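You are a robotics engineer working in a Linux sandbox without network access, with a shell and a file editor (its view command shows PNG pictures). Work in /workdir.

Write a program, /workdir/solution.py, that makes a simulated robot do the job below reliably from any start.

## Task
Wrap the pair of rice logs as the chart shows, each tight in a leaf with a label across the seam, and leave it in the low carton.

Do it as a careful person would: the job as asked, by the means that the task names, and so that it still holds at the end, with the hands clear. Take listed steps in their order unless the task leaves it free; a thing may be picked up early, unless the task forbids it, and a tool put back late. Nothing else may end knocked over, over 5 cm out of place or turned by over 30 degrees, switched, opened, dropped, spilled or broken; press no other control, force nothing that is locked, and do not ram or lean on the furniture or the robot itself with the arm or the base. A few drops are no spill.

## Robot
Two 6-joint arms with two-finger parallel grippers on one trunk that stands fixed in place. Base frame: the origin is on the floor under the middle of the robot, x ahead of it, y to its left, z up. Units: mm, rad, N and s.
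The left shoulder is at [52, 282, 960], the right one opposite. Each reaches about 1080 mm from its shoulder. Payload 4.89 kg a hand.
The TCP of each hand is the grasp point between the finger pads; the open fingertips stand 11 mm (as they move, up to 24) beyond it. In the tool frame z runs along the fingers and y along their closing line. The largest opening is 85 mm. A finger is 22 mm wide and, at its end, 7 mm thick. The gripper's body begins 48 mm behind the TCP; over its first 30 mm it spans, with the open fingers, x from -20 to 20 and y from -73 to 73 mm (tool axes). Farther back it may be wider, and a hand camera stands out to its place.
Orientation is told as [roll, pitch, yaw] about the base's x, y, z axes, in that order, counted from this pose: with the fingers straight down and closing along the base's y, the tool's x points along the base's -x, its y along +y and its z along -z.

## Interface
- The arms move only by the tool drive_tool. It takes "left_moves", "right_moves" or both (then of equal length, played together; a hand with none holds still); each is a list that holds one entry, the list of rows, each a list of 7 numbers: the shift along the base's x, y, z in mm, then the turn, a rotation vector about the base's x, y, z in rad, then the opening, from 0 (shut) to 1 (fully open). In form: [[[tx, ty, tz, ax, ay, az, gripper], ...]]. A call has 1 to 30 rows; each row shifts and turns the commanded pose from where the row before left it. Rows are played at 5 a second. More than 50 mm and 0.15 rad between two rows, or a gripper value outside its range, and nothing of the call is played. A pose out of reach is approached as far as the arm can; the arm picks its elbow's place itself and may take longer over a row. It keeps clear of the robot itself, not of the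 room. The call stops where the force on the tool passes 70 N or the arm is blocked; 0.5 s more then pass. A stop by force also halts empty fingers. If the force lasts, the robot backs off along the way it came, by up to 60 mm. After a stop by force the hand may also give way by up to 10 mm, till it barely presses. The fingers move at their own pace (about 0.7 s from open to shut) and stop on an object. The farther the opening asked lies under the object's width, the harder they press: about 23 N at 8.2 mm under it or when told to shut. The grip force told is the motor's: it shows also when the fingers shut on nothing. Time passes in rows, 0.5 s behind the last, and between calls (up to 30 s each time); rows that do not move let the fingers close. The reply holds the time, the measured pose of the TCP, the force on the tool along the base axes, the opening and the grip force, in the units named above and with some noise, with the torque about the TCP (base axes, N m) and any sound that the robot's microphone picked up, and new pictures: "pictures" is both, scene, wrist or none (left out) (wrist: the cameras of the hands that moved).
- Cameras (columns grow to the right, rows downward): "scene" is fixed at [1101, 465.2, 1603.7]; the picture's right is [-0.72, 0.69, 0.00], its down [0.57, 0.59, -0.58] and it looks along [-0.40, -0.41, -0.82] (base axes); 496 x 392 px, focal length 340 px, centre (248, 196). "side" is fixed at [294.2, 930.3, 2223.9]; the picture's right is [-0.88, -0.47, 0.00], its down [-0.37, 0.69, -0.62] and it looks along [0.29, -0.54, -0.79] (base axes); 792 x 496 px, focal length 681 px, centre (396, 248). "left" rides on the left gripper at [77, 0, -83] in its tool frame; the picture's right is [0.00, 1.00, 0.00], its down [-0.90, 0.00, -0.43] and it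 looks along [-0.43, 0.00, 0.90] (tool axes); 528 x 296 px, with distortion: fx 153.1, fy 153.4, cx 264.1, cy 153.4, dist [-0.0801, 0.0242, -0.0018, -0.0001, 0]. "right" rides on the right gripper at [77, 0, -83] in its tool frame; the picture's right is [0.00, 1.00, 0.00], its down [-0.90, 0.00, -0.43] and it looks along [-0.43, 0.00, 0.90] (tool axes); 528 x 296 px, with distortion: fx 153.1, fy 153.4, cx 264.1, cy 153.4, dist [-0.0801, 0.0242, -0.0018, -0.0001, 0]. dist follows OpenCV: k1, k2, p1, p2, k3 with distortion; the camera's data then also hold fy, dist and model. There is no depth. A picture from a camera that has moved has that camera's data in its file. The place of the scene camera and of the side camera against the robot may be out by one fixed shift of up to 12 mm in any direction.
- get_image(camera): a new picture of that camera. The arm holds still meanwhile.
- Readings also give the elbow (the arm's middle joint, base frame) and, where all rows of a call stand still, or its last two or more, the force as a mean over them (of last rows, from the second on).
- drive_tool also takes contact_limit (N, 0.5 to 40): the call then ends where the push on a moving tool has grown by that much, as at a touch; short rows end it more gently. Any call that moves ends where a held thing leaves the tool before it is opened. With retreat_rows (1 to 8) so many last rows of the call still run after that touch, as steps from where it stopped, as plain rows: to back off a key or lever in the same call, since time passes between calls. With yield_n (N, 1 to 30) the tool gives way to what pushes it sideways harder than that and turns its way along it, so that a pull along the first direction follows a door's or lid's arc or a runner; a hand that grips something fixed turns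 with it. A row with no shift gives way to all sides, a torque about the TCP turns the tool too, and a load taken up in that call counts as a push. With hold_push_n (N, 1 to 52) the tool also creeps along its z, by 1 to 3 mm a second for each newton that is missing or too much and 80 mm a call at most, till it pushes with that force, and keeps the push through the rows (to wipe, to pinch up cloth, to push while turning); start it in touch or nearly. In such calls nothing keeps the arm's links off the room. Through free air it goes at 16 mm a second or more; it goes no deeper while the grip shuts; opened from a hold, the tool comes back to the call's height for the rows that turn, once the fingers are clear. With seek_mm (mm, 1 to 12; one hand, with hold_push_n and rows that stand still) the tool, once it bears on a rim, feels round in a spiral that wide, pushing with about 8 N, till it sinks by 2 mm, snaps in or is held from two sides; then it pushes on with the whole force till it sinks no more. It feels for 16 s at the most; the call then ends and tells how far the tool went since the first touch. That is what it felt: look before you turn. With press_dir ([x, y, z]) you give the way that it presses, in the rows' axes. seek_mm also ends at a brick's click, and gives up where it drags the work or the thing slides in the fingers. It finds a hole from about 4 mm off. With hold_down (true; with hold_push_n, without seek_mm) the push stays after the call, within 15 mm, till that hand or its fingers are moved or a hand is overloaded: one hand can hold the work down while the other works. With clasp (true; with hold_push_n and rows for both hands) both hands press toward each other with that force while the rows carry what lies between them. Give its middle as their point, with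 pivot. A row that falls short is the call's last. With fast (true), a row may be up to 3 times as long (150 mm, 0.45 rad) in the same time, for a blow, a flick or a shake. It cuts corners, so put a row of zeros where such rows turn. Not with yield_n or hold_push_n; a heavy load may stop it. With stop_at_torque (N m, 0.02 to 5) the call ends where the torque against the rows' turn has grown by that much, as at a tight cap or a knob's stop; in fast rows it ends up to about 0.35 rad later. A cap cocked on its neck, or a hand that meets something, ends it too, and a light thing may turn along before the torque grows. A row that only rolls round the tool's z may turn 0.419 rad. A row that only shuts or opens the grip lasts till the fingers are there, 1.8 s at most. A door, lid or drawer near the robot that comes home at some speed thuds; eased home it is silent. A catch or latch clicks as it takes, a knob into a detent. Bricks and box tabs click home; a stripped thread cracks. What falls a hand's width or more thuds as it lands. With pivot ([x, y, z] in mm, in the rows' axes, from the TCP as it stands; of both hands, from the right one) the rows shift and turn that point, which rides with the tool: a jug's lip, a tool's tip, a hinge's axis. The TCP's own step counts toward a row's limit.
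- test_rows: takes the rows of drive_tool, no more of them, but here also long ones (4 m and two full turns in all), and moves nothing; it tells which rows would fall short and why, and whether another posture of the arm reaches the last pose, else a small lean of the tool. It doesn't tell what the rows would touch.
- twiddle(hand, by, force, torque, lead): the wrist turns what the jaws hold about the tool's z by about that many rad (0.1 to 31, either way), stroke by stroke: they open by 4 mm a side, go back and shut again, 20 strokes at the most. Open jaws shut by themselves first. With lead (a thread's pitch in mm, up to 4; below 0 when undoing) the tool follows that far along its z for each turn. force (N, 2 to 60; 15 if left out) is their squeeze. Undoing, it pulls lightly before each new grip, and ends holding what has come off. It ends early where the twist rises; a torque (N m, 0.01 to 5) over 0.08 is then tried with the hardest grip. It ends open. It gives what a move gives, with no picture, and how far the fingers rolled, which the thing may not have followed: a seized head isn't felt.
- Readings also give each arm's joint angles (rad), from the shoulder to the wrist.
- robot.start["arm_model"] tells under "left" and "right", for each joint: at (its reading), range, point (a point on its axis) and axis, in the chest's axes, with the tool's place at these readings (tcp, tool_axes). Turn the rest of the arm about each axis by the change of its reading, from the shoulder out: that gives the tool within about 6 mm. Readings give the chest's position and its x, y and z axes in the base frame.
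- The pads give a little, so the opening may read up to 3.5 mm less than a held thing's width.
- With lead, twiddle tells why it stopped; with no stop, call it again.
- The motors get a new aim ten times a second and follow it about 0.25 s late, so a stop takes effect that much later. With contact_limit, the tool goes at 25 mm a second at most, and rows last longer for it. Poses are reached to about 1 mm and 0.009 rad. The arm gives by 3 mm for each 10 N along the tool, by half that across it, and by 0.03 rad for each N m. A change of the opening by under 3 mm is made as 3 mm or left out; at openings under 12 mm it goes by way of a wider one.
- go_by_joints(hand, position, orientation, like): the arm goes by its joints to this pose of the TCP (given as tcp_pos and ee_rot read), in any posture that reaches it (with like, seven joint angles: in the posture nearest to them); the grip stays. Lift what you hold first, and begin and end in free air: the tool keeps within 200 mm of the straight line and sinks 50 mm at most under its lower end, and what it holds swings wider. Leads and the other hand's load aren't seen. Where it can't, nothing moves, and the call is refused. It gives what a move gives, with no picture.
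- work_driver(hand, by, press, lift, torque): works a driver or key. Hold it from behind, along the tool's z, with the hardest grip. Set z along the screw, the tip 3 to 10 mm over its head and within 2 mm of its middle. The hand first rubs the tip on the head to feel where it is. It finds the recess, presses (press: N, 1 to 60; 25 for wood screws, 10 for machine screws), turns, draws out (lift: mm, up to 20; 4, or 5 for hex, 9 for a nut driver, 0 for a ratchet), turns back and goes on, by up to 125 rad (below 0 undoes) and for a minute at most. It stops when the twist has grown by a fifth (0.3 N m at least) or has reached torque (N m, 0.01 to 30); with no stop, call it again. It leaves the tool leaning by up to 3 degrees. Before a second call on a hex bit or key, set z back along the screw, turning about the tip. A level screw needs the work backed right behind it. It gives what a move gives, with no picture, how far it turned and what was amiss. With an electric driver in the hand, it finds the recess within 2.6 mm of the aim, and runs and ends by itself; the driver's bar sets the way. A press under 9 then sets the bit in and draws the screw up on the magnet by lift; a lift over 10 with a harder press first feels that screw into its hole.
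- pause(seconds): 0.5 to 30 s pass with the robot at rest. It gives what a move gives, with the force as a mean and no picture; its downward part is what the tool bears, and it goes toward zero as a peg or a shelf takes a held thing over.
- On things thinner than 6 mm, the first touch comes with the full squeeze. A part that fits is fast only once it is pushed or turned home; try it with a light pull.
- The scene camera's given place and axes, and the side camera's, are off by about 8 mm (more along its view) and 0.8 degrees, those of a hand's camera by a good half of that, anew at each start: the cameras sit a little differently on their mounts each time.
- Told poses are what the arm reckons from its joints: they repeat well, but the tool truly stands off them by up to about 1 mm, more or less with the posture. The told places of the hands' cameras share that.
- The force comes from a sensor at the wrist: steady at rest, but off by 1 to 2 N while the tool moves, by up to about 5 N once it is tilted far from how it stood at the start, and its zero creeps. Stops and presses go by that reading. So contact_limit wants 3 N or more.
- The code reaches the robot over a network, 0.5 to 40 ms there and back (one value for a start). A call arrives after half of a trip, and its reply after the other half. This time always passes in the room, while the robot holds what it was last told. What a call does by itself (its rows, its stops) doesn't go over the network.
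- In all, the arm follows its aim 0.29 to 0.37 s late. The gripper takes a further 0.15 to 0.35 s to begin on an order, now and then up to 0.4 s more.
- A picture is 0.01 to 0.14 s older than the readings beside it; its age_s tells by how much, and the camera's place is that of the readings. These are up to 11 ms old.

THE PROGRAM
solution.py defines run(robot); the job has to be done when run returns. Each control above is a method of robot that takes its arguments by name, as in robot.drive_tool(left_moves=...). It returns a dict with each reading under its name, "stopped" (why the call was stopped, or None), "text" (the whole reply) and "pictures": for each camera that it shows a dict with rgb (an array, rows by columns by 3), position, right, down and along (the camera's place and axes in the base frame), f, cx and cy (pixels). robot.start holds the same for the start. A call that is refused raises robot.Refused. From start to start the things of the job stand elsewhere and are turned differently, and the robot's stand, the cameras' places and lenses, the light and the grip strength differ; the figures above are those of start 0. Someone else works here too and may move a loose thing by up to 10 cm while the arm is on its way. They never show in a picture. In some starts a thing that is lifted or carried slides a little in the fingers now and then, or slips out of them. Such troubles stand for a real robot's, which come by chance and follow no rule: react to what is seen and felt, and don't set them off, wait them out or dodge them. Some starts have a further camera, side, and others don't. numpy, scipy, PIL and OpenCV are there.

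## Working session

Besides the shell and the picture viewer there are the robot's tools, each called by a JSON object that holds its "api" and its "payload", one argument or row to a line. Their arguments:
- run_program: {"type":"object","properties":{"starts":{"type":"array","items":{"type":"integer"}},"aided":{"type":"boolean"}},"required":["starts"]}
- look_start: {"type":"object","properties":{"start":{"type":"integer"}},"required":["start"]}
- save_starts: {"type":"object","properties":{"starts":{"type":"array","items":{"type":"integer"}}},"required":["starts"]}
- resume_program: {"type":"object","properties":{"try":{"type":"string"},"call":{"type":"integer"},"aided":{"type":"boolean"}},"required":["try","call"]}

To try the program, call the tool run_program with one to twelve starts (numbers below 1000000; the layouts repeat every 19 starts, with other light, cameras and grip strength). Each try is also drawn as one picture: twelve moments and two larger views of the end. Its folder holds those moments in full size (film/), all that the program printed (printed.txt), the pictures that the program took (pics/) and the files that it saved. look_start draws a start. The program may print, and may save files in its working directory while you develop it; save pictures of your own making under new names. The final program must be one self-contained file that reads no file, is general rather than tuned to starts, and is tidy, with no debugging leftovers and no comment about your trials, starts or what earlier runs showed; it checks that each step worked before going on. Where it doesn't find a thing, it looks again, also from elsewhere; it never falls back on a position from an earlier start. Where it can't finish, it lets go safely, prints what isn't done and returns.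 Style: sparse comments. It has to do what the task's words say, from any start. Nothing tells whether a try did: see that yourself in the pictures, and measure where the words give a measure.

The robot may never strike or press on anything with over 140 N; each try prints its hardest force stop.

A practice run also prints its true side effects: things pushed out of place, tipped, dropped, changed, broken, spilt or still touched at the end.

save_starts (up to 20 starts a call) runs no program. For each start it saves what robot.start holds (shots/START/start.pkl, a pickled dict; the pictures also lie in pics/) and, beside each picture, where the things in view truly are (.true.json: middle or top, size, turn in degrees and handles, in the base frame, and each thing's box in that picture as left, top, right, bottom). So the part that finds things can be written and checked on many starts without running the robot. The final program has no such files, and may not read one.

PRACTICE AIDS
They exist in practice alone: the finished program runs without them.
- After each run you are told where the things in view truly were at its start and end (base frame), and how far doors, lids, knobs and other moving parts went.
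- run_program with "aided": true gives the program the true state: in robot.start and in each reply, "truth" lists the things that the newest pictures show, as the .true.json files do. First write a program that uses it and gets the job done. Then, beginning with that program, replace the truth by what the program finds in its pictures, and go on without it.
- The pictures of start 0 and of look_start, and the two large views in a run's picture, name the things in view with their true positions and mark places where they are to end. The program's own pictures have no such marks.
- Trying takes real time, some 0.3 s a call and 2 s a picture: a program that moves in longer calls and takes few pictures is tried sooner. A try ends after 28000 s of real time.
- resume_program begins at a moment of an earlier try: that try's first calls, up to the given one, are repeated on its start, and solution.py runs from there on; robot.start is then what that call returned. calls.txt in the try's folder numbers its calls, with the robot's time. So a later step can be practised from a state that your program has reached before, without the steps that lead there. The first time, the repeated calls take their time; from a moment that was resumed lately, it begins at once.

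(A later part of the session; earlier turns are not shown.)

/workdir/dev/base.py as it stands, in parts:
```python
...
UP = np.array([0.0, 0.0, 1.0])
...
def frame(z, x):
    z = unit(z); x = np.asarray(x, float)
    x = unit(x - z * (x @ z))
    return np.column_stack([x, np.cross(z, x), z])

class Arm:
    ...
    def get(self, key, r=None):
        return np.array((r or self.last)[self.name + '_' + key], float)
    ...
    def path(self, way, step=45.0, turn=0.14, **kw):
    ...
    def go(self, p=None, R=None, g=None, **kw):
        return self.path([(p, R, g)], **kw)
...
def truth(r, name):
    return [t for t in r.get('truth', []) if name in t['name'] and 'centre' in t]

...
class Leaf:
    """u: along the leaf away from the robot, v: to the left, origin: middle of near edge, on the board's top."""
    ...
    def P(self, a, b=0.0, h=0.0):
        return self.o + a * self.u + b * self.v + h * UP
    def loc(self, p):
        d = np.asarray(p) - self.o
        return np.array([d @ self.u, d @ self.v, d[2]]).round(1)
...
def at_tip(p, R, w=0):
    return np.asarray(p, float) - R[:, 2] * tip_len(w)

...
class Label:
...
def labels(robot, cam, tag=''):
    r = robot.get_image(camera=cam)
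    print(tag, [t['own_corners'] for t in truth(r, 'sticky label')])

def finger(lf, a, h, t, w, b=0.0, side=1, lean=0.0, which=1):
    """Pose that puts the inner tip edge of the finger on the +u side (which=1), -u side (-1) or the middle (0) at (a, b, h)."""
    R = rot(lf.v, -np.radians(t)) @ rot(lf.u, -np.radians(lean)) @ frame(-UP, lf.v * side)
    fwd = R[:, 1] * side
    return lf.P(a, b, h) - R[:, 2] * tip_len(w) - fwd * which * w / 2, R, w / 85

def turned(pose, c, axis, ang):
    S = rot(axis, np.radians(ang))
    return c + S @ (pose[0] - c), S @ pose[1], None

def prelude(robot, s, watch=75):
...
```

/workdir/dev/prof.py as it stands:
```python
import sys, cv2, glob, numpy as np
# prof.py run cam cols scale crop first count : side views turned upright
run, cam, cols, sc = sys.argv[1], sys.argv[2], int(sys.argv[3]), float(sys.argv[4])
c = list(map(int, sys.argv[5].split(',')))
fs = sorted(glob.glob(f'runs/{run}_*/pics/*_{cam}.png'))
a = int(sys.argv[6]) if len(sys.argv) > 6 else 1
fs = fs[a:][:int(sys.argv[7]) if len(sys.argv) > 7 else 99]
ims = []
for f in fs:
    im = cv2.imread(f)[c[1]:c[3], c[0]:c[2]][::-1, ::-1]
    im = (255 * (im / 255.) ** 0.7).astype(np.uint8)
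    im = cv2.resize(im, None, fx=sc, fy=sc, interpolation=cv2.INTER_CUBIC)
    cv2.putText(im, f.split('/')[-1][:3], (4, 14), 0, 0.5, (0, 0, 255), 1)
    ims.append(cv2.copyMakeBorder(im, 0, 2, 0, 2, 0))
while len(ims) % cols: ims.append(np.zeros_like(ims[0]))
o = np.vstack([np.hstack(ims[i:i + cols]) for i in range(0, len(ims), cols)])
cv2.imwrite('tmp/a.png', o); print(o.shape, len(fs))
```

View /workdir/tmp/a.png

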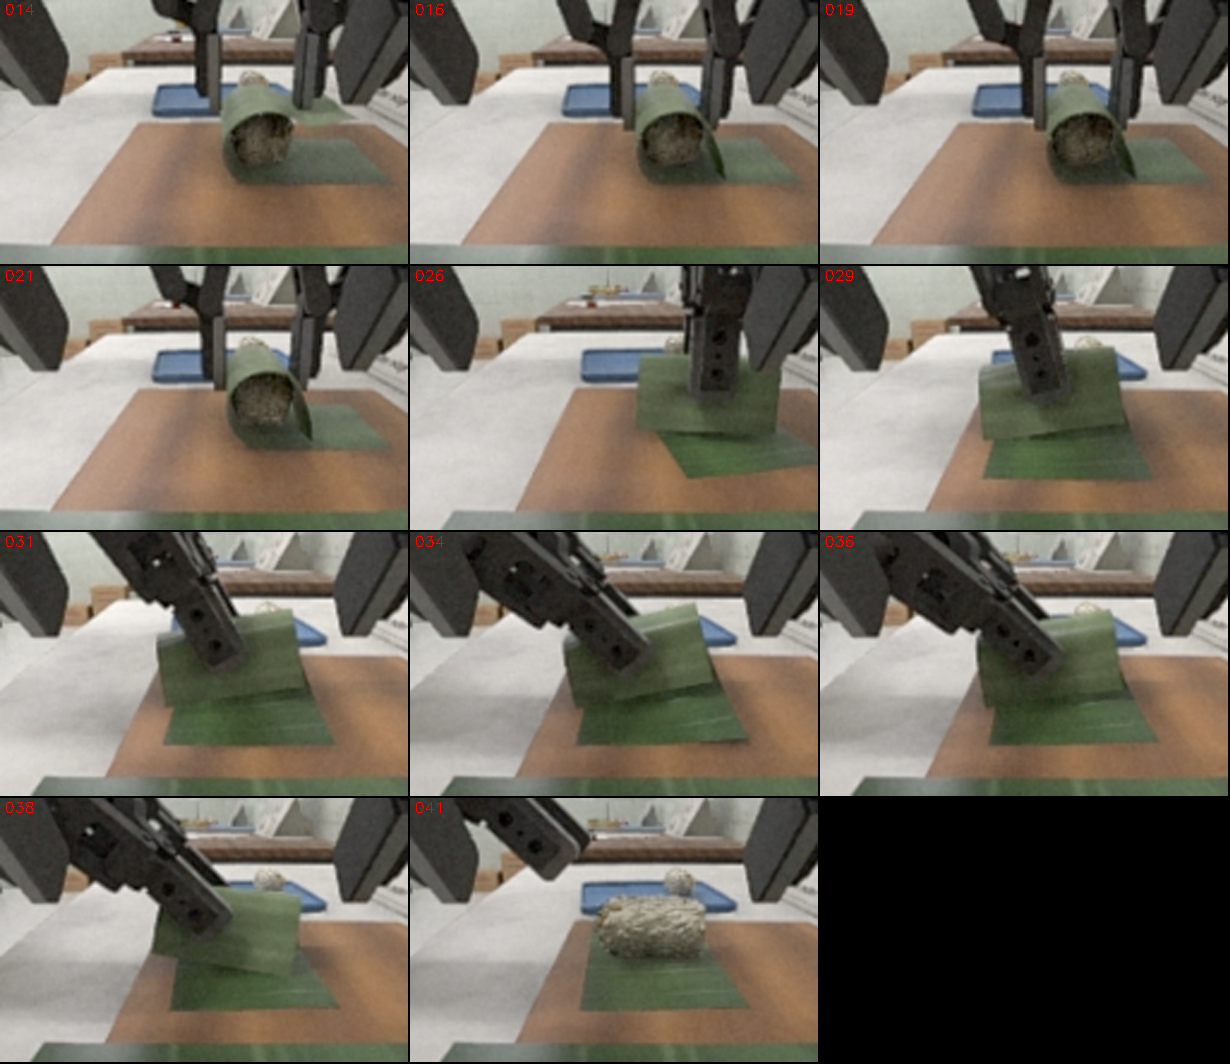

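```bash
cd /workdir; cat >> dev/base.py <<'EOF'

LEAF0 = {'own_corners': [[879.0, 146.0, 765.0], [714.0, 159.0, 765.0], [709.0, 89.0, 765.0], [874.0, 77.0, 765.0]]}

def brief(robot, cam, lf, tag=''):
    r = robot.get_image(camera=cam)
    s = ''
    f = lambda c: '(%.0f %.0f %.0f)' % tuple(lf.loc(c))
    for t in truth(r, 'leaf'):
        if abs(lf.loc(t['centre'])[1]) < 55:
            c = t['own_corners']
            s += ' in ' + f(c[1]) + f(c[2]) + ' out ' + f(c[0]) + f(c[3]) + ' top %.0f' % (t['top_z'] - 765)
    for t in truth(r, 'log'):
        if abs(lf.loc(t['centre'])[1]) < 55:
            s += ' log %s yaw %.0f %s' % (f(t['centre']), t['yaw'] - np.degrees(lf.yaw), np.array(t['foot_top_z']) - 765)
    for t in truth(r, 'sticky label'):
        if abs(lf.loc(t['centre'])[1]) < 55:
            s += ' label ' + ''.join(f(c) for c in t['own_corners'])
    print(tag, s)
    return r

def st(a):
    print('   t %.0f F %s w %.1f gf %.1f' % (a.last['t'], a.get('ft_force'), a.get('gripper_width'), a.get('gripper_force')), end=' ')

def reversed_frame(lf, a):
    """Frame whose u points toward the robot, origin at a."""
    import copy
    g = copy.copy(lf); g.o = lf.P(a); g.u = -lf.u; g.v = -lf.v; g.yaw = lf.yaw
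    return g
EOF
cat > dev/e7.py <<'EOF'
def run(robot):
    s = 96
    L, Rr, lf = prelude(robot, s, 60)
    L.path([finger(lf, -30, 40, 45, 0)])
    L.path([finger(lf, -15, -12, 45, 0), finger(lf, 3, -13, 45, 0),finger(lf, 12, 3, 45, 0), finger(lf, 28, 24, 45, 0), finger(lf, 50, 38, 30, 0), finger(lf, s - 20, 39, 0, 0)], step=10)
    L.go(g=39/85)
    L.path([finger(lf, s + 6, 36, 0, 39), finger(lf, s + 12, 35, 0, 39), finger(lf, s + 19, 28, 0, 39), finger(lf, s + 18, 26, 0, 36), finger(lf, s + 18, 26, 0, 36), finger(lf, s + 18, 22, 0, 36),  finger(lf, s + 18, 17, 0, 36)], step=5)
    L.go(g=33/85); st(L)
    brief(robot, 'right', lf, 'gripped')
    Rr.go(Rr.p - 60 * lf.v + 30 * UP)
    L.go(L.p + 2 * UP)
    c = lf.P(s, 0, 0)
    L.path([turned((L.p, L.R), c, UP, a) for a in (60, 120, 180)], turn=0.149)
    L.go(L.p - (s - 78) * lf.u, step=8)
    L.go(L.p - 2 * UP)
    Rr.go(Rr.p + 60 * lf.v - 30 * UP); st(L)
    g = reversed_frame(lf, 78)
    brief(robot, 'right', g, 'turned')
    r = 17.3
    def stroke(phi, t, w):
        f = np.radians(phi)
        return finger(g, r * f - r * np.cos(f), r + r * np.sin(f) + 0.3, -t, w, which=-1)[:2]
    for phi in (15, 30, 45):
        L.path([stroke(phi, phi, 34.6)], turn=0.07); st(L)
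        brief(robot, 'right', g, phi)
    L.go(stroke(45, 45, 37)[0], None, 37/85); st(L)
    brief(robot, 'right', g, 'loose')
    r = 16.8
    for phi, t in ((60, 48), (75, 51), (90, 52), (105, 52)):
        L.path([stroke(phi, t, 37)], step=2); st(L)
        brief(robot, 'right', g, phi)
    L.go(L.p + 15 * UP + 15 * g.u, step=4); st(L)
    brief(robot, 'right', g, 'away')
EOF
cat dev/base.py dev/e7.py > solution.py
```

```text
(no output)
```

{"api": "run_program", "payload": {
  "starts": [0],
  "aided": true
}}

```text
start 0: the program ran to its end; ended at 50 s after 37 calls; force stops 0; side effects: none; picture: runs/008_start0/film.png
truly, at the start (base frame, mm): low carton top [732.0, -216.0, 744.0], turned -65.0 degrees; long banana leaf middle [794.0, 118.0, 765.0], its own corners [[879.0, 146.0, 765.0], [714.0, 159.0, 765.0], [709.0, 89.0, 765.0], [874.0, 77.0, 765.0]], 100% lying open; long banana leaf middle [785.0, -2.0, 765.0], its own corners [[870.0, 27.0, 765.0], [705.0, 39.0, 765.0], [700.0, -30.0, 765.0], [865.0, -43.0, 765.0]], 100% lying open; sticky rice log middle [785.0, 368.0, 760.0], turned 2.0 degrees; sticky rice log middle [855.0, 371.0, 760.0], turned 2.0 degrees; sticky label middle [892.0, -253.0, 834.0], its own corners [[871.0, -263.0, 858.0], [896.0, -276.0, 858.0], [913.0, -243.0, 809.0], [888.0, -230.0, 809.0]], 73% lying open; sticky label middle [941.0, -277.0, 834.0], its own corners [[920.0, -288.0, 858.0], [945.0, -300.0, 858.0], [961.0, -267.0, 809.0], [936.0, -254.0, 809.0]], 70% lying open; small blue tray middle [820.0, 370.0, 745.0], turned -88.0 degrees; wrapping board middle [817.0, 56.0, 752.0], turned -94.0 degrees; low carton middle [732.0, -216.0, 760.0], turned -65.0 degrees; wrapping chart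 middle [1075.0, 243.0, 873.0], turned -90.0 degrees
truly, at the end (base frame, mm): low carton top [732.0, -216.0, 744.0], turned -65.0 degrees; long banana leaf middle [820.0, 117.0, 767.0], its own corners [[732.0, 101.0, 765.0], [892.0, 65.0, 765.0], [907.0, 133.0, 769.0], [748.0, 170.0, 766.0]], 100% lying open; long banana leaf middle [785.0, -2.0, 765.0], its own corners [[870.0, 27.0, 765.0], [705.0, 39.0, 765.0], [700.0, -31.0, 765.0], [865.0, -43.0, 765.0]], 100% lying open; sticky rice log middle [771.0, 121.0, 782.0], turned 174.0 degrees; sticky rice log middle [855.0, 371.0, 760.0], turned 2.0 degrees; sticky label middle [892.0, -253.0, 834.0], its own corners [[871.0, -263.0, 858.0], [896.0, -276.0, 858.0], [913.0, -243.0, 809.0], [888.0, -230.0, 809.0]], 73% lying open; sticky label middle [941.0, -277.0, 834.0], its own corners [[920.0, -288.0, 858.0], [945.0, -300.0, 858.0], [961.0, -267.0, 809.0], [936.0, -254.0, 809.0]], 70% lying open; wrapping board middle [817.0, 56.0, 752.0], turned -94.0 degrees; low carton middle [732.0, -216.0, 760.0], turned -65.0 degrees; small blue tray middle [820.0, 370.0, 745.0], turned -88.0 degrees; label holder middle [947.0, -204.0, 791.0], turned -27.0 degrees; wrapping chart middle [1075.0, 243.0, 873.0], turned -90.0 degrees
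SHORT left [807.2 116.7 805.1] [808.8 116.1 809.6]
SHORT left [807.2 116.7 805.1] [809.1 116.4 810.4]
   t 26 F [ 3.  -0.7  7.9] w 34.0 gf 2.6 gripped  in (123 36 14)(126 -34 14) out (165 35 0)(165 -35 0) top 38 log (99 0 17) yaw 0 [ 0. 35.]
SHORT left [807.2 116.7 807.1] [807.3 117.  811.2]
SHORT left [789.3 118.1 805.1] [790.9 118.  810.3]
   t 35 F [3.1 0.  9.1] w 34.3 gf 3.3 turned  in (24 38 16)(19 -31 5) out (56 20 0)(45 -49 0) top 37 log (-2 -1 17) yaw 176 [ 0. 33.]
   t 38 F [1.8 0.  4.7] w 34.3 gf 3.8 15  in (26 37 9)(19 -32 1) out (56 21 1)(45 -49 0) top 36 log (2 -1 17) yaw 178 [-1. 36.]
   t 39 F [2.  0.8 3.8] w 34.3 gf 3.1 30  in (24 37 4)(18 -32 1) out (56 21 0)(45 -49 1) top 37 log (6 -1 18) yaw 178 [-2. 39.]
   t 41 F [0.4 0.8 2.7] w 34.0 gf 2.8 45  in (24 37 1)(15 -32 1) out (56 21 0)(45 -49 1) top 36 log (11 -1 18) yaw 178 [-4. 40.]
   t 42 F [1.8 1.5 1.8] w 38.0 gf 0.7 loose  in (29 36 1)(18 -33 1) out (56 21 0)(45 -49 1) top 37 log (11 -1 18) yaw 178 [-4. 40.]
   t 44 F [1.1 1.6 0.8] w 37.6 gf 1.5 60  in (34 36 1)(29 -34 1) out (56 21 0)(45 -49 0) top 36 log (15 -1 18) yaw 178 [-6. 41.]
   t 45 F [ 1.1  1.5 -1.1] w 37.3 gf 0.0 75  in (40 36 1)(36 -33 1) out (56 21 0)(45 -49 0) top 36 log (18 -2 17) yaw 178 [-6. 40.]
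   t 47 F [ 1.2  0.8 -1.7] w 37.3 gf 0.1 90  in (49 36 1)(43 -33 1) out (56 21 0)(45 -49 0) top 36 log (18 -2 17) yaw 178 [-6. 40.]
   t 48 F [ 1.1  1.6 -1.6] w 37.3 gf 0.0 105  in (48 25 33)(40 -44 26) out (56 21 0)(45 -49 1) top 35 log (18 -2 17) yaw 178 [-6. 40.]
   t 50 F [ 1.   1.4 -2. ] w 37.3 gf 0.0 away  in (-106 45 0)(-116 -24 4) out (56 21 0)(45 -49 1) top 5 log (18 -2 17) yaw 178 [-6. 40.]
```

```bash
cd /workdir; python3 dev/prof.py 008 right 3 2.4 185,110,355,220 1
```

```text
(1064, 1230, 3) 11
```

View /workdir/tmp/a.png

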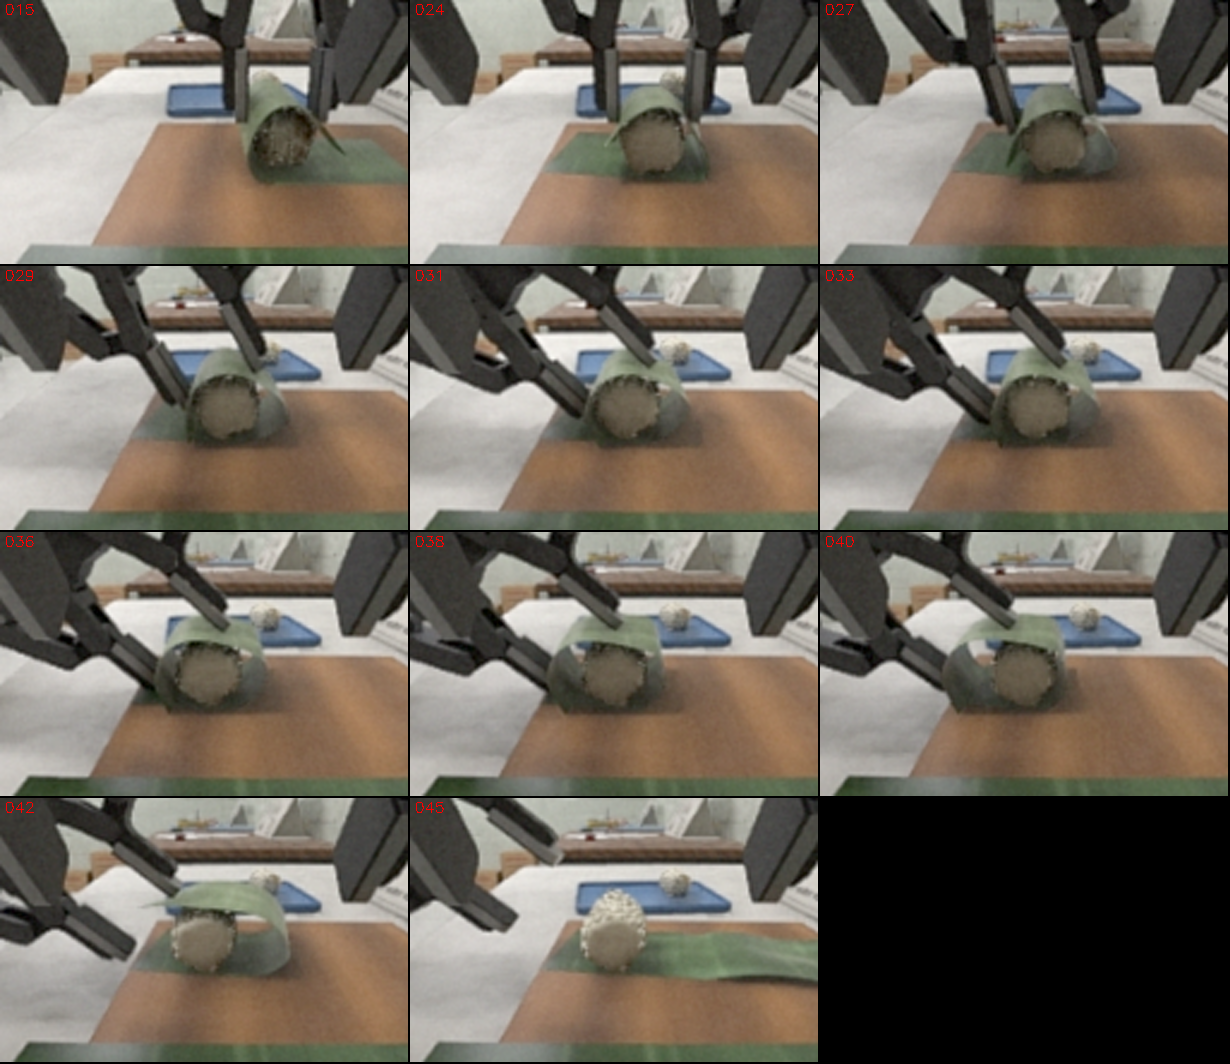

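```bash
cd /workdir; python3 - <<'EOF'
import cv2, numpy as np
ims=[]
for f,c in (('runs/007_start0/pics/019_right.png',(215,128,295,188)),('runs/008_start0/pics/040_right.png',(250,128,330,188)),('runs/008_start0/pics/042_right.png',(225,128,305,188)),('runs/004_start0/pics/034_right.png',(225,128,305,188))):
    im=cv2.imread(f)[c[1]:c[3],c[0]:c[2]][::-1,::-1]
    im=(255*(im/255.)**0.6).astype(np.uint8)
    ims.append(cv2.resize(im,None,fx=7,fy=7,interpolation=cv2.INTER_LANCZOS4))
cv2.imwrite('tmp/a.png',np.vstack([np.hstack(ims[:2]),np.hstack(ims[2:])]))
EOF
```

```text
(no output)
```

View /workdir/tmp/a.png

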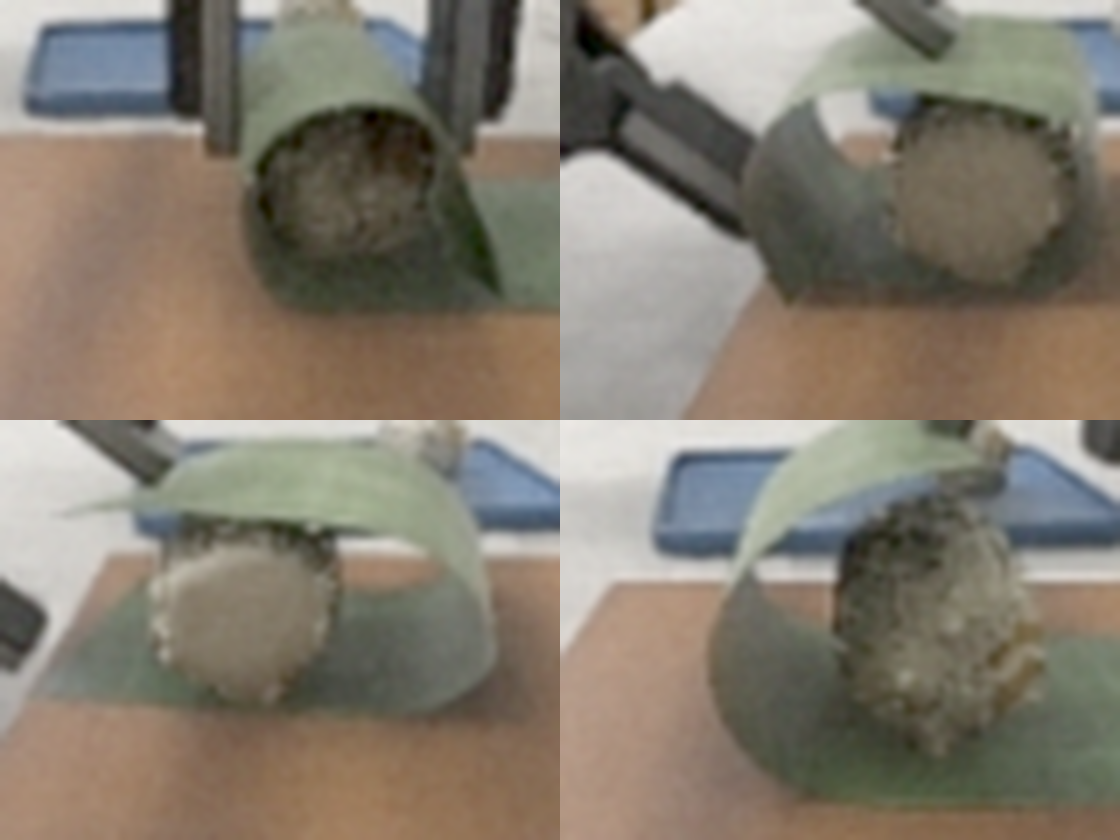

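```bash
cd /workdir; ls; ls runs; cat dev/base.py
```

```text
dev
pics
runs
shots
solution.py
start0
tmp
002_start0
003_start0
004_start0
005_start0
006_start0
007_start0
008_start0
import numpy as np, cv2, time
from scipy.spatial.transform import Rotation as Rot

R0 = np.diag([-1.0, 1.0, -1.0])
UP = np.array([0.0, 0.0, 1.0])

def unit(v):
    v = np.asarray(v, float)
    return v / np.linalg.norm(v)

def rot(axis, angle):
    return Rot.from_rotvec(unit(axis) * angle).as_matrix()

def from_rpy(rpy):
    return Rot.from_euler('xyz', rpy).as_matrix() @ R0

def to_rpy(R):
    return Rot.from_matrix(R @ R0.T).as_euler('xyz')

def frame(z, x):
    z = unit(z); x = np.asarray(x, float)
    x = unit(x - z * (x @ z))
    return np.column_stack([x, np.cross(z, x), z])

class Arm:
    def __init__(self, robot, name):
        self.robot, self.name = robot, name
        self.last = robot.start
        self.sync(robot.start)
        self.grip = min(1.0, robot.start[name + '_gripper_width'] / 85.0)
    def sync(self, r):
        self.p = np.array(r[self.name + '_tcp_pos'], float)
        self.R = from_rpy(r[self.name + '_ee_rot'])
    def get(self, key, r=None):
        return np.array((r or self.last)[self.name + '_' + key], float)
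    def rows(self, way, step=45.0, turn=0.14):
        p, R, g = self.p, self.R, self.grip
        out = []
        for w in way:
            q = p if w[0] is None else np.asarray(w[0], float)
            S = R if w[1] is None else w[1]
            g = g if len(w) < 3 or w[2] is None else w[2]
            d = q - p
            a = Rot.from_matrix(S @ R.T).as_rotvec()
            n = max(1, int(np.ceil(max(np.linalg.norm(d) / step, np.linalg.norm(a) / turn) - 1e-9)))
            out += [[*(d / n), *(a / n), g]] * n
            p, R = q, S
        return [[float(v) for v in row] for row in out], p, R, g
    def path(self, way, step=45.0, turn=0.14, **kw):
        rows, p, R, g = self.rows(way, step, turn)
        pics = kw.pop('pictures', None)
        for i in range(0, len(rows), 30):
            k = dict(kw)
            if pics and i + 30 >= len(rows):
                k['pictures'] = pics
            r = self.last = self.robot.drive_tool(**{self.name + '_moves': [rows[i:i + 30]]}, **k)
            if r['stopped']:
                print('STOP', self.name, r['stopped'])
                self.sync(r); self.grip = g
                return r
        self.p, self.R, self.grip = p, R, g
        e = np.linalg.norm(self.get('tcp_pos') - p)
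        if e > 4:
            print('SHORT', self.name, p.round(1), self.get('tcp_pos'))
        return r
    def go(self, p=None, R=None, g=None, **kw):
        return self.path([(p, R, g)], **kw)
    def pic(self):
        return self.robot.get_image(camera=self.name)['pictures'][self.name]

CAM_P = np.array([77.0, 0.0, -83.0])
CAM_R = np.array([[0, 1.0, 0], [-0.9025, 0, -0.4307], [-0.4307, 0, 0.9025]]).T

def view_pose(eye, target, down):
    z = unit(np.asarray(target, float) - eye)
    d = unit(np.asarray(down, float) - z * (np.asarray(down, float) @ z))
    C = np.column_stack([np.cross(d, z), d, z])
    R = C @ CAM_R.T
    U, _, V = np.linalg.svd(R); R = U @ V
    return np.asarray(eye, float) - R @ CAM_P, R

def truth(r, name):
    return [t for t in r.get('truth', []) if name in t['name'] and 'centre' in t]

def show(a, tag='', r=None):
    r = r or a.last
    print(tag, 't', r['t'], 'p', a.get('tcp_pos', r), 'F', a.get('ft_force', r), 'w', a.get('gripper_width', r), 'gf', a.get('gripper_force', r), r.get('stopped') or '')

def dump(robot, cam, names=('leaf', 'log', 'label')):
    r = robot.get_image(camera=cam)
    for n in names:
        for t in truth(r, n):
            print('   ', {k: v for k, v in t.items() if k not in ('box', 'corners')})
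    return r

def tip_len(w):
    return 11 + np.sqrt(57.5 ** 2 - (w / 2 - 5.5) ** 2) - 44

class Leaf:
    """u: along the leaf away from the robot, v: to the left, origin: middle of near edge, on the board's top."""
    def __init__(self, t):
        c = np.array(t['own_corners'])
        self.u = unit((c[0] + c[3] - c[1] - c[2]) * [1, 1, 0])
        self.v = np.cross(UP, self.u)
        self.o = (c[1] + c[2]) / 2; self.o[2] = 765.0
        self.yaw = np.arctan2(self.u[1], self.u[0])
    def P(self, a, b=0.0, h=0.0):
        return self.o + a * self.u + b * self.v + h * UP
    def loc(self, p):
        d = np.asarray(p) - self.o
        return np.array([d @ self.u, d @ self.v, d[2]]).round(1)
    def Rp(self, tilt, side=1):
        """closing along u; tilt (deg) > 0: fingers point away from the robot; side: camera on +v or -v"""
        t = np.radians(tilt)
        return frame(self.u * np.sin(t) - UP * np.cos(t), self.v * side)
    def Re(self, tilt=0):
        t = np.radians(tilt)
        return frame(self.u * np.sin(t) - UP * np.cos(t), -self.u - UP * 0.01)

def at_tip(p, R, w=0):
    return np.asarray(p, float) - R[:, 2] * tip_len(w)

def report(robot, cam, lf, tag=''):
    r = robot.get_image(camera=cam)
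    s = ''
    for t in truth(r, 'leaf'):
        if abs(lf.loc(t['centre'])[1]) < 55:
            s += ' leaf ' + ' '.join(str(lf.loc(c)) for c in t['own_corners']) + ' top %.0f' % (t['top_z'] - 765)
    for t in truth(r, 'log'):
        if abs(lf.loc(t['centre'])[1]) < 55:
            s += ' log %s yaw %.0f' % (lf.loc(t['centre']), t['yaw'] - np.degrees(lf.yaw))
    for t in truth(r, 'label'):
        if 'own_corners' in t and abs(lf.loc(t['centre'])[1]) < 55:
            s += ' label ' + ' '.join(str(lf.loc(c)) for c in t['own_corners'])
    print(tag, s)
    return r

class Label:
    def __init__(self, t):
        c = np.array(t['own_corners'])
        self.top = (c[0] + c[1]) / 2
        self.d = unit((c[2] + c[3]) / 2 - self.top)
        self.w = unit(np.cross(UP, self.d))
        self.n = np.cross(self.d, self.w)

def labels(robot, cam, tag=''):
    r = robot.get_image(camera=cam)
    print(tag, [t['own_corners'] for t in truth(r, 'sticky label')])

def finger(lf, a, h, t, w, b=0.0, side=1, lean=0.0, which=1):
    """Pose that puts the inner tip edge of the finger on the +u side (which=1), -u side (-1) or the middle (0) at (a, b, h)."""
    R = rot(lf.v, -np.radians(t)) @ rot(lf.u, -np.radians(lean)) @ frame(-UP, lf.v * side)
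    fwd = R[:, 1] * side
    return lf.P(a, b, h) - R[:, 2] * tip_len(w) - fwd * which * w / 2, R, w / 85

def turned(pose, c, axis, ang):
    S = rot(axis, np.radians(ang))
    return c + S @ (pose[0] - c), S @ pose[1], None

def prelude(robot, s, watch=75):
    L, Rr = Arm(robot, 'left'), Arm(robot, 'right')
    lf = Leaf(max(truth(robot.start, 'leaf'), key=lambda t: t['centre'][1]))
    R = from_rpy([0, 0, np.radians(2)])
    L.path([([785, 368, 850], R, 70/85), ([785, 368, 790], R), ([785, 368, 769], R), (None, None)])
    L.go(g=55/85)
    L.path([([785, 368, 800], R), ([785, 368, 830], R), (lf.P(s + 1, 0, 60), lf.Re()), (lf.P(s + 1, 0, 35), None), (lf.P(s + 1, 0, 28), None), (lf.P(s + 1, 0, 25.5), None)])
    L.go(g=70/85)
    L.go(lf.P(s, 0, 100), step=30)
    z = lf.v * np.sin(0.75) - UP * np.cos(0.75)
    Ro = frame(z, -lf.v)
    Rr.path([(lf.P(70, -150, 150), Ro), (lf.P(watch, -85, 62), Ro)])
    return L, Rr, lf

LEAF0 = {'own_corners': [[879.0, 146.0, 765.0], [714.0, 159.0, 765.0], [709.0, 89.0, 765.0], [874.0, 77.0, 765.0]]}

def brief(robot, cam, lf, tag=''):
    r = robot.get_image(camera=cam)
    s = ''
    f = lambda c: '(%.0f %.0f %.0f)' % tuple(lf.loc(c))
    for t in truth(r, 'leaf'):
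        if abs(lf.loc(t['centre'])[1]) < 55:
            c = t['own_corners']
            s += ' in ' + f(c[1]) + f(c[2]) + ' out ' + f(c[0]) + f(c[3]) + ' top %.0f' % (t['top_z'] - 765)
    for t in truth(r, 'log'):
        if abs(lf.loc(t['centre'])[1]) < 55:
            s += ' log %s yaw %.0f %s' % (f(t['centre']), t['yaw'] - np.degrees(lf.yaw), np.array(t['foot_top_z']) - 765)
    for t in truth(r, 'sticky label'):
        if abs(lf.loc(t['centre'])[1]) < 55:
            s += ' label ' + ''.join(f(c) for c in t['own_corners'])
    print(tag, s)
    return r

def st(a):
    print('   t %.0f F %s w %.1f gf %.1f' % (a.last['t'], a.get('ft_force'), a.get('gripper_width'), a.get('gripper_force')), end=' ')

def reversed_frame(lf, a):
    """Frame whose u points toward the robot, origin at a."""
    import copy
    g = copy.copy(lf); g.o = lf.P(a); g.u = -lf.u; g.v = -lf.v; g.yaw = lf.yaw
    return g
```

```bash
cd /workdir; for f in dev/e6.py dev/e7.py dev/prof.py dev/mont.py; do echo "== $f"; cat $f; done; cat shots/0/pics/000_scene.true.json | head -150
```

```text
== dev/e6.py
def run(robot):
    s = 102
    L, Rr, lf = prelude(robot, s)
    L.path([finger(lf, -30, 40, 45, 0)])
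    L.path([finger(lf, -15, -12, 45, 0), finger(lf, 3, -13, 45, 0),finger(lf, 12, 3, 45, 0), finger(lf, 28, 24, 45, 0), finger(lf, 50, 38, 30, 0), finger(lf, s - 20, 39, 0, 0)], step=8); show(L)
    L.go(g=39/85)
    L.path([finger(lf, s + 6, 36, 0, 39), finger(lf, s + 12, 35, 0, 39), finger(lf, s + 19, 28, 0, 39)], step=4); show(L)
    report(robot, 'right', lf, 'over')
    L.path([finger(lf, s + 18, 26, 0, 36), finger(lf, s + 18, 26, 0, 36), finger(lf, s + 18, 17, 0, 36)], step=3); show(L)
    report(robot, 'right', lf, 'down')
    L.go(g=33/85); show(L)
    report(robot, 'right', lf, 'gripped')
    L.go(L.p + 3 * UP); show(L)
    report(robot, 'right', lf, 'lifted')
    Rr.go(Rr.p - 60 * lf.v + 30 * UP)
    c = lf.P(s, 0, 0)
    L.path([turned((L.p, L.R), c, UP, -a) for a in (60, 120, 180)]); show(L)
    Rr.go(Rr.p + 60 * lf.v - 30 * UP - 20 * lf.u)
    report(robot, 'right', lf, 'turned')
    L.go(L.p - (s - 68) * lf.u, step=8)
    c = lf.P(68, 0, 20)
    for i in range(3):
        L.path([turned((L.p, L.R), c, lf.v, -15)], turn=0.07); show(L)
        report(robot, 'right', lf, 'tilt')
    L.go(L.p - 3 * UP); show(L)
    report(robot, 'right', lf, 'set')
    L.go(L.p - 8 * L.R[:, 2], g=38/85, step=1); show(L)
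    report(robot, 'right', lf, 'open')
    L.go(L.p - 40 * L.R[:, 2], step=8); show(L)
    report(robot, 'right', lf, 'away')
== dev/e7.py
def run(robot):
    s = 96
    L, Rr, lf = prelude(robot, s, 60)
    L.path([finger(lf, -30, 40, 45, 0)])
    L.path([finger(lf, -15, -12, 45, 0), finger(lf, 3, -13, 45, 0),finger(lf, 12, 3, 45, 0), finger(lf, 28, 24, 45, 0), finger(lf, 50, 38, 30, 0), finger(lf, s - 20, 39, 0, 0)], step=10)
    L.go(g=39/85)
    L.path([finger(lf, s + 6, 36, 0, 39), finger(lf, s + 12, 35, 0, 39), finger(lf, s + 19, 28, 0, 39), finger(lf, s + 18, 26, 0, 36), finger(lf, s + 18, 26, 0, 36), finger(lf, s + 18, 22, 0, 36),  finger(lf, s + 18, 17, 0, 36)], step=5)
    L.go(g=33/85); st(L)
    brief(robot, 'right', lf, 'gripped')
    Rr.go(Rr.p - 60 * lf.v + 30 * UP)
    L.go(L.p + 2 * UP)
    c = lf.P(s, 0, 0)
    L.path([turned((L.p, L.R), c, UP, a) for a in (60, 120, 180)], turn=0.149)
    L.go(L.p - (s - 78) * lf.u, step=8)
    L.go(L.p - 2 * UP)
    Rr.go(Rr.p + 60 * lf.v - 30 * UP); st(L)
    g = reversed_frame(lf, 78)
    brief(robot, 'right', g, 'turned')
    r = 17.3
    def stroke(phi, t, w):
        f = np.radians(phi)
        return finger(g, r * f - r * np.cos(f), r + r * np.sin(f) + 0.3, -t, w, which=-1)[:2]
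    for phi in (15, 30, 45):
        L.path([stroke(phi, phi, 34.6)], turn=0.07); st(L)
        brief(robot, 'right', g, phi)
    L.go(stroke(45, 45, 37)[0], None, 37/85); st(L)
    brief(robot, 'right', g, 'loose')
    r = 16.8
    for phi, t in ((60, 48), (75, 51), (90, 52), (105, 52)):
        L.path([stroke(phi, t, 37)], step=2); st(L)
        brief(robot, 'right', g, phi)
    L.go(L.p + 15 * UP + 15 * g.u, step=4); st(L)
    brief(robot, 'right', g, 'away')
== dev/prof.py
import sys, cv2, glob, numpy as np
# prof.py run cam cols scale crop first count : side views turned upright
run, cam, cols, sc = sys.argv[1], sys.argv[2], int(sys.argv[3]), float(sys.argv[4])
c = list(map(int, sys.argv[5].split(',')))
fs = sorted(glob.glob(f'runs/{run}_*/pics/*_{cam}.png'))
a = int(sys.argv[6]) if len(sys.argv) > 6 else 1
fs = fs[a:][:int(sys.argv[7]) if len(sys.argv) > 7 else 99]
ims = []
for f in fs:
    im = cv2.imread(f)[c[1]:c[3], c[0]:c[2]][::-1, ::-1]
    im = (255 * (im / 255.) ** 0.7).astype(np.uint8)
    im = cv2.resize(im, None, fx=sc, fy=sc, interpolation=cv2.INTER_CUBIC)
    cv2.putText(im, f.split('/')[-1][:3], (4, 14), 0, 0.5, (0, 0, 255), 1)
    ims.append(cv2.copyMakeBorder(im, 0, 2, 0, 2, 0))
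while len(ims) % cols: ims.append(np.zeros_like(ims[0]))
o = np.vstack([np.hstack(ims[i:i + cols]) for i in range(0, len(ims), cols)])
cv2.imwrite('tmp/a.png', o); print(o.shape, len(fs))
== dev/mont.py
import sys, cv2, glob, numpy as np
# usage: mont.py out scale cols files...
out, sc, cols = sys.argv[1], float(sys.argv[2]), int(sys.argv[3])
ims=[]
for f in sys.argv[4:]:
    crop=None
    if ':' in f:
        f,c=f.split(':'); crop=list(map(int,c.split(',')))
    im=cv2.imread(f)
    if crop: im=im[crop[1]:crop[3],crop[0]:crop[2]]
    im=cv2.resize(im,None,fx=sc,fy=sc,interpolation=cv2.INTER_CUBIC)
    cv2.putText(im,'/'.join(f.split('/')[-3::2]),(4,14),0,0.45,(0,0,255),1)
    ims.append(im)
h=max(i.shape[0] for i in ims); w=max(i.shape[1] for i in ims)
ims=[cv2.copyMakeBorder(i,0,h-i.shape[0]+2,0,w-i.shape[1]+2,0) for i in ims]
while len(ims)%cols: ims.append(np.zeros_like(ims[0]))
cv2.imwrite(out,np.vstack([np.hstack(ims[i:i+cols]) for i in range(0,len(ims),cols)]))
{"time_s": 0.0, "things": [{"name": "low carton", "top": [732.0, -216.0, 744.0], "size": [160.0, 130.0], "yaw": -65.0}, {"name": "long banana leaf", "centre": [794.0, 118.0, 765.0], "corners": [[874.0, 77.0, 765.0], [879.0, 146.0, 765.0], [714.0, 159.0, 765.0], [709.0, 89.0, 765.0]], "top_z": 766.0, "own_corners": [[879.0, 146.0, 765.0], [714.0, 159.0, 765.0], [709.0, 89.0, 765.0], [874.0, 77.0, 765.0]], "lies_open": 1.0, "box": [207, 208, 268, 258]}, {"name": "long banana leaf", "centre": [785.0, -2.0, 765.0], "corners": [[865.0, -43.0, 765.0], [870.0, 27.0, 765.0], [705.0, 39.0, 765.0], [700.0, -30.0, 765.0]], "top_z": 766.0, "own_corners": [[870.0, 27.0, 765.0], [705.0, 39.0, 765.0], [700.0, -30.0, 765.0], [865.0, -43.0, 765.0]], "lies_open": 1.0, "box": [183, 183, 242, 228]}, {"name": "sticky rice log",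 "centre": [785.0, 368.0, 760.0], "size": [33.0, 58.0, 33.0], "yaw": 2.0, "tilt": 0, "foot_top_z": [744.0, 777.0], "box": [298, 283, 320, 305]}, {"name": "sticky rice log", "centre": [855.0, 371.0, 760.0], "size": [33.0, 58.0, 33.0], "yaw": 2.0, "tilt": 0, "foot_top_z": [744.0, 777.0], "box": [280, 302, 303, 326]}, {"name": "sticky label", "centre": [892.0, -253.0, 834.0], "corners": [[896.0, -276.0, 858.0], [913.0, -243.0, 809.0], [888.0, -230.0, 809.0], [871.0, -263.0, 858.0]], "top_z": 858.0, "own_corners": [[871.0, -263.0, 858.0], [896.0, -276.0, 858.0], [913.0, -243.0, 809.0], [888.0, -230.0, 809.0]], "lies_open": 0.73, "box": [121, 151, 136, 173]}, {"name": "sticky label", "centre": [941.0, -277.0, 834.0], "corners": [[945.0, -300.0, 858.0], [961.0, -267.0, 809.0], [936.0, -254.0, 809.0], [920.0, -288.0, 858.0]], "top_z": 858.0, "own_corners": [[920.0, -288.0, 858.0], [945.0, -300.0, 858.0], [961.0, -267.0, 809.0], [936.0, -254.0, 809.0]], "lies_open": 0.7, "box": [102, 155, 118, 177]}, {"name": "small blue tray", "centre": [820.0, 370.0, 745.0], "size": [150.0, 170.0, 11.0], "yaw": -88.0, "tilt": 0, "foot_top_z": [740.0, 751.0], "box": [256, 265, 341, 351]}, {"name": "wrapping board", "centre": [817.0, 56.0, 752.0], "size": [270.0, 180.0, 25.0], "yaw": -94.0, "tilt": 0, "foot_top_z": [740.0, 765.0], "box": [166, 179, 272, 280]}, {"name": "low carton", "centre": [732.0, -216.0, 760.0], "size": [170.0, 140.0, 40.0], "yaw": -65.0, "tilt": 0, "foot_top_z": [740.0, 780.0], "box": [148, 132, 215, 184]}, {"name": "wrapping chart", "centre": [1075.0, 243.0, 873.0], "size": [420.0, 193.0, 265.0], "yaw": -90.0, "tilt": 0, "foot_top_z": [740.0, 1005.0], "box": [80, 249, 280, 392]}]}
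```

View /workdir/start0/pics/000_side.png

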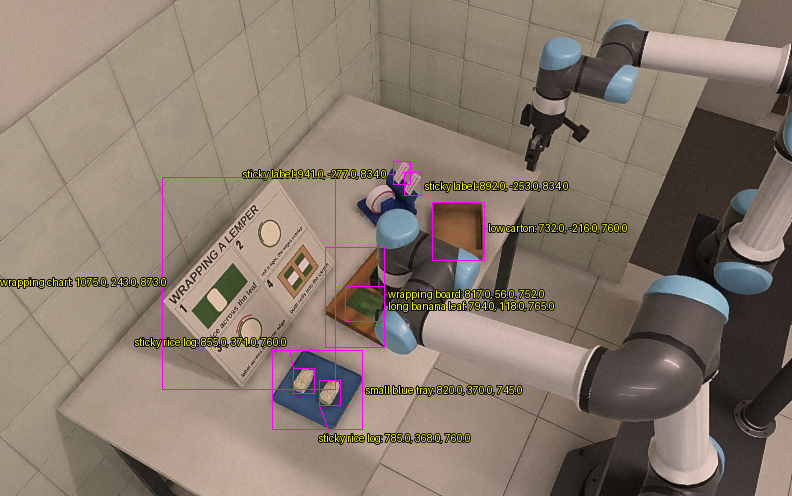

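```bash
cd /workdir; cat > dev/e8.py <<'EOF'
def run(robot):
    L, Rr = Arm(robot, 'left'), Arm(robot, 'right')
    lf = Leaf(min(truth(robot.start, 'leaf'), key=lambda t: t['centre'][1]))
    lb = Label(min(truth(robot.start, 'sticky label'), key=lambda t: t['centre'][0]))
    R = frame(lb.d, lb.w)
    on = 7
    Rr.path([(at_tip(lb.top - 60 * lb.d, R), R, 20 / 85), (at_tip(lb.top - 15 * lb.d, R), R), (at_tip(lb.top + on * lb.d, R), R)])
    Rr.go(g=0); st(Rr)
    Rr.path([(Rr.p + 4 * (8 * lb.n + 3 * lb.d), None), (Rr.p + 4 * (8 * lb.n + 3 * lb.d) + 25 * lb.n, None)], step=8); st(Rr)
    labels(robot, 'right', 'peeled')
    z = -lf.v * np.sin(0.75) - UP * np.cos(0.75)
    Ro = frame(z, lf.v)
    L.path([(lf.P(60, 150, 150), Ro, 0), (lf.P(60, 95, 72), Ro)])
    Rr.path([(Rr.p + 60 * UP, None), finger(lf, 20, 90, 55, 0)[:2], finger(lf, 20, 40, 55, 0)[:2]])
    brief(robot, 'left', lf, 'above')
    for h in (28, 22, 14):
        Rr.go(finger(lf, 20, h, 55, 0)[0], step=4); st(Rr)
        brief(robot, 'left', lf, h)
    Rr.go(finger(lf, 20, 45, 55, 0)[0], step=6); st(Rr)
    brief(robot, 'left', lf, 'lifted')
    Rr.go(finger(lf, 20, 14, 55, 0)[0], step=6); st(Rr)
    Rr.go(g=20 / 85); st(Rr)
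    brief(robot, 'left', lf, 'opened')
    for i in range(3):
        Rr.go(Rr.p - 8 * Rr.R[:, 2], step=3); st(Rr)
        brief(robot, 'left', lf, 'back')
EOF
cat dev/base.py dev/e8.py > solution.py
```

```text
(no output)
```

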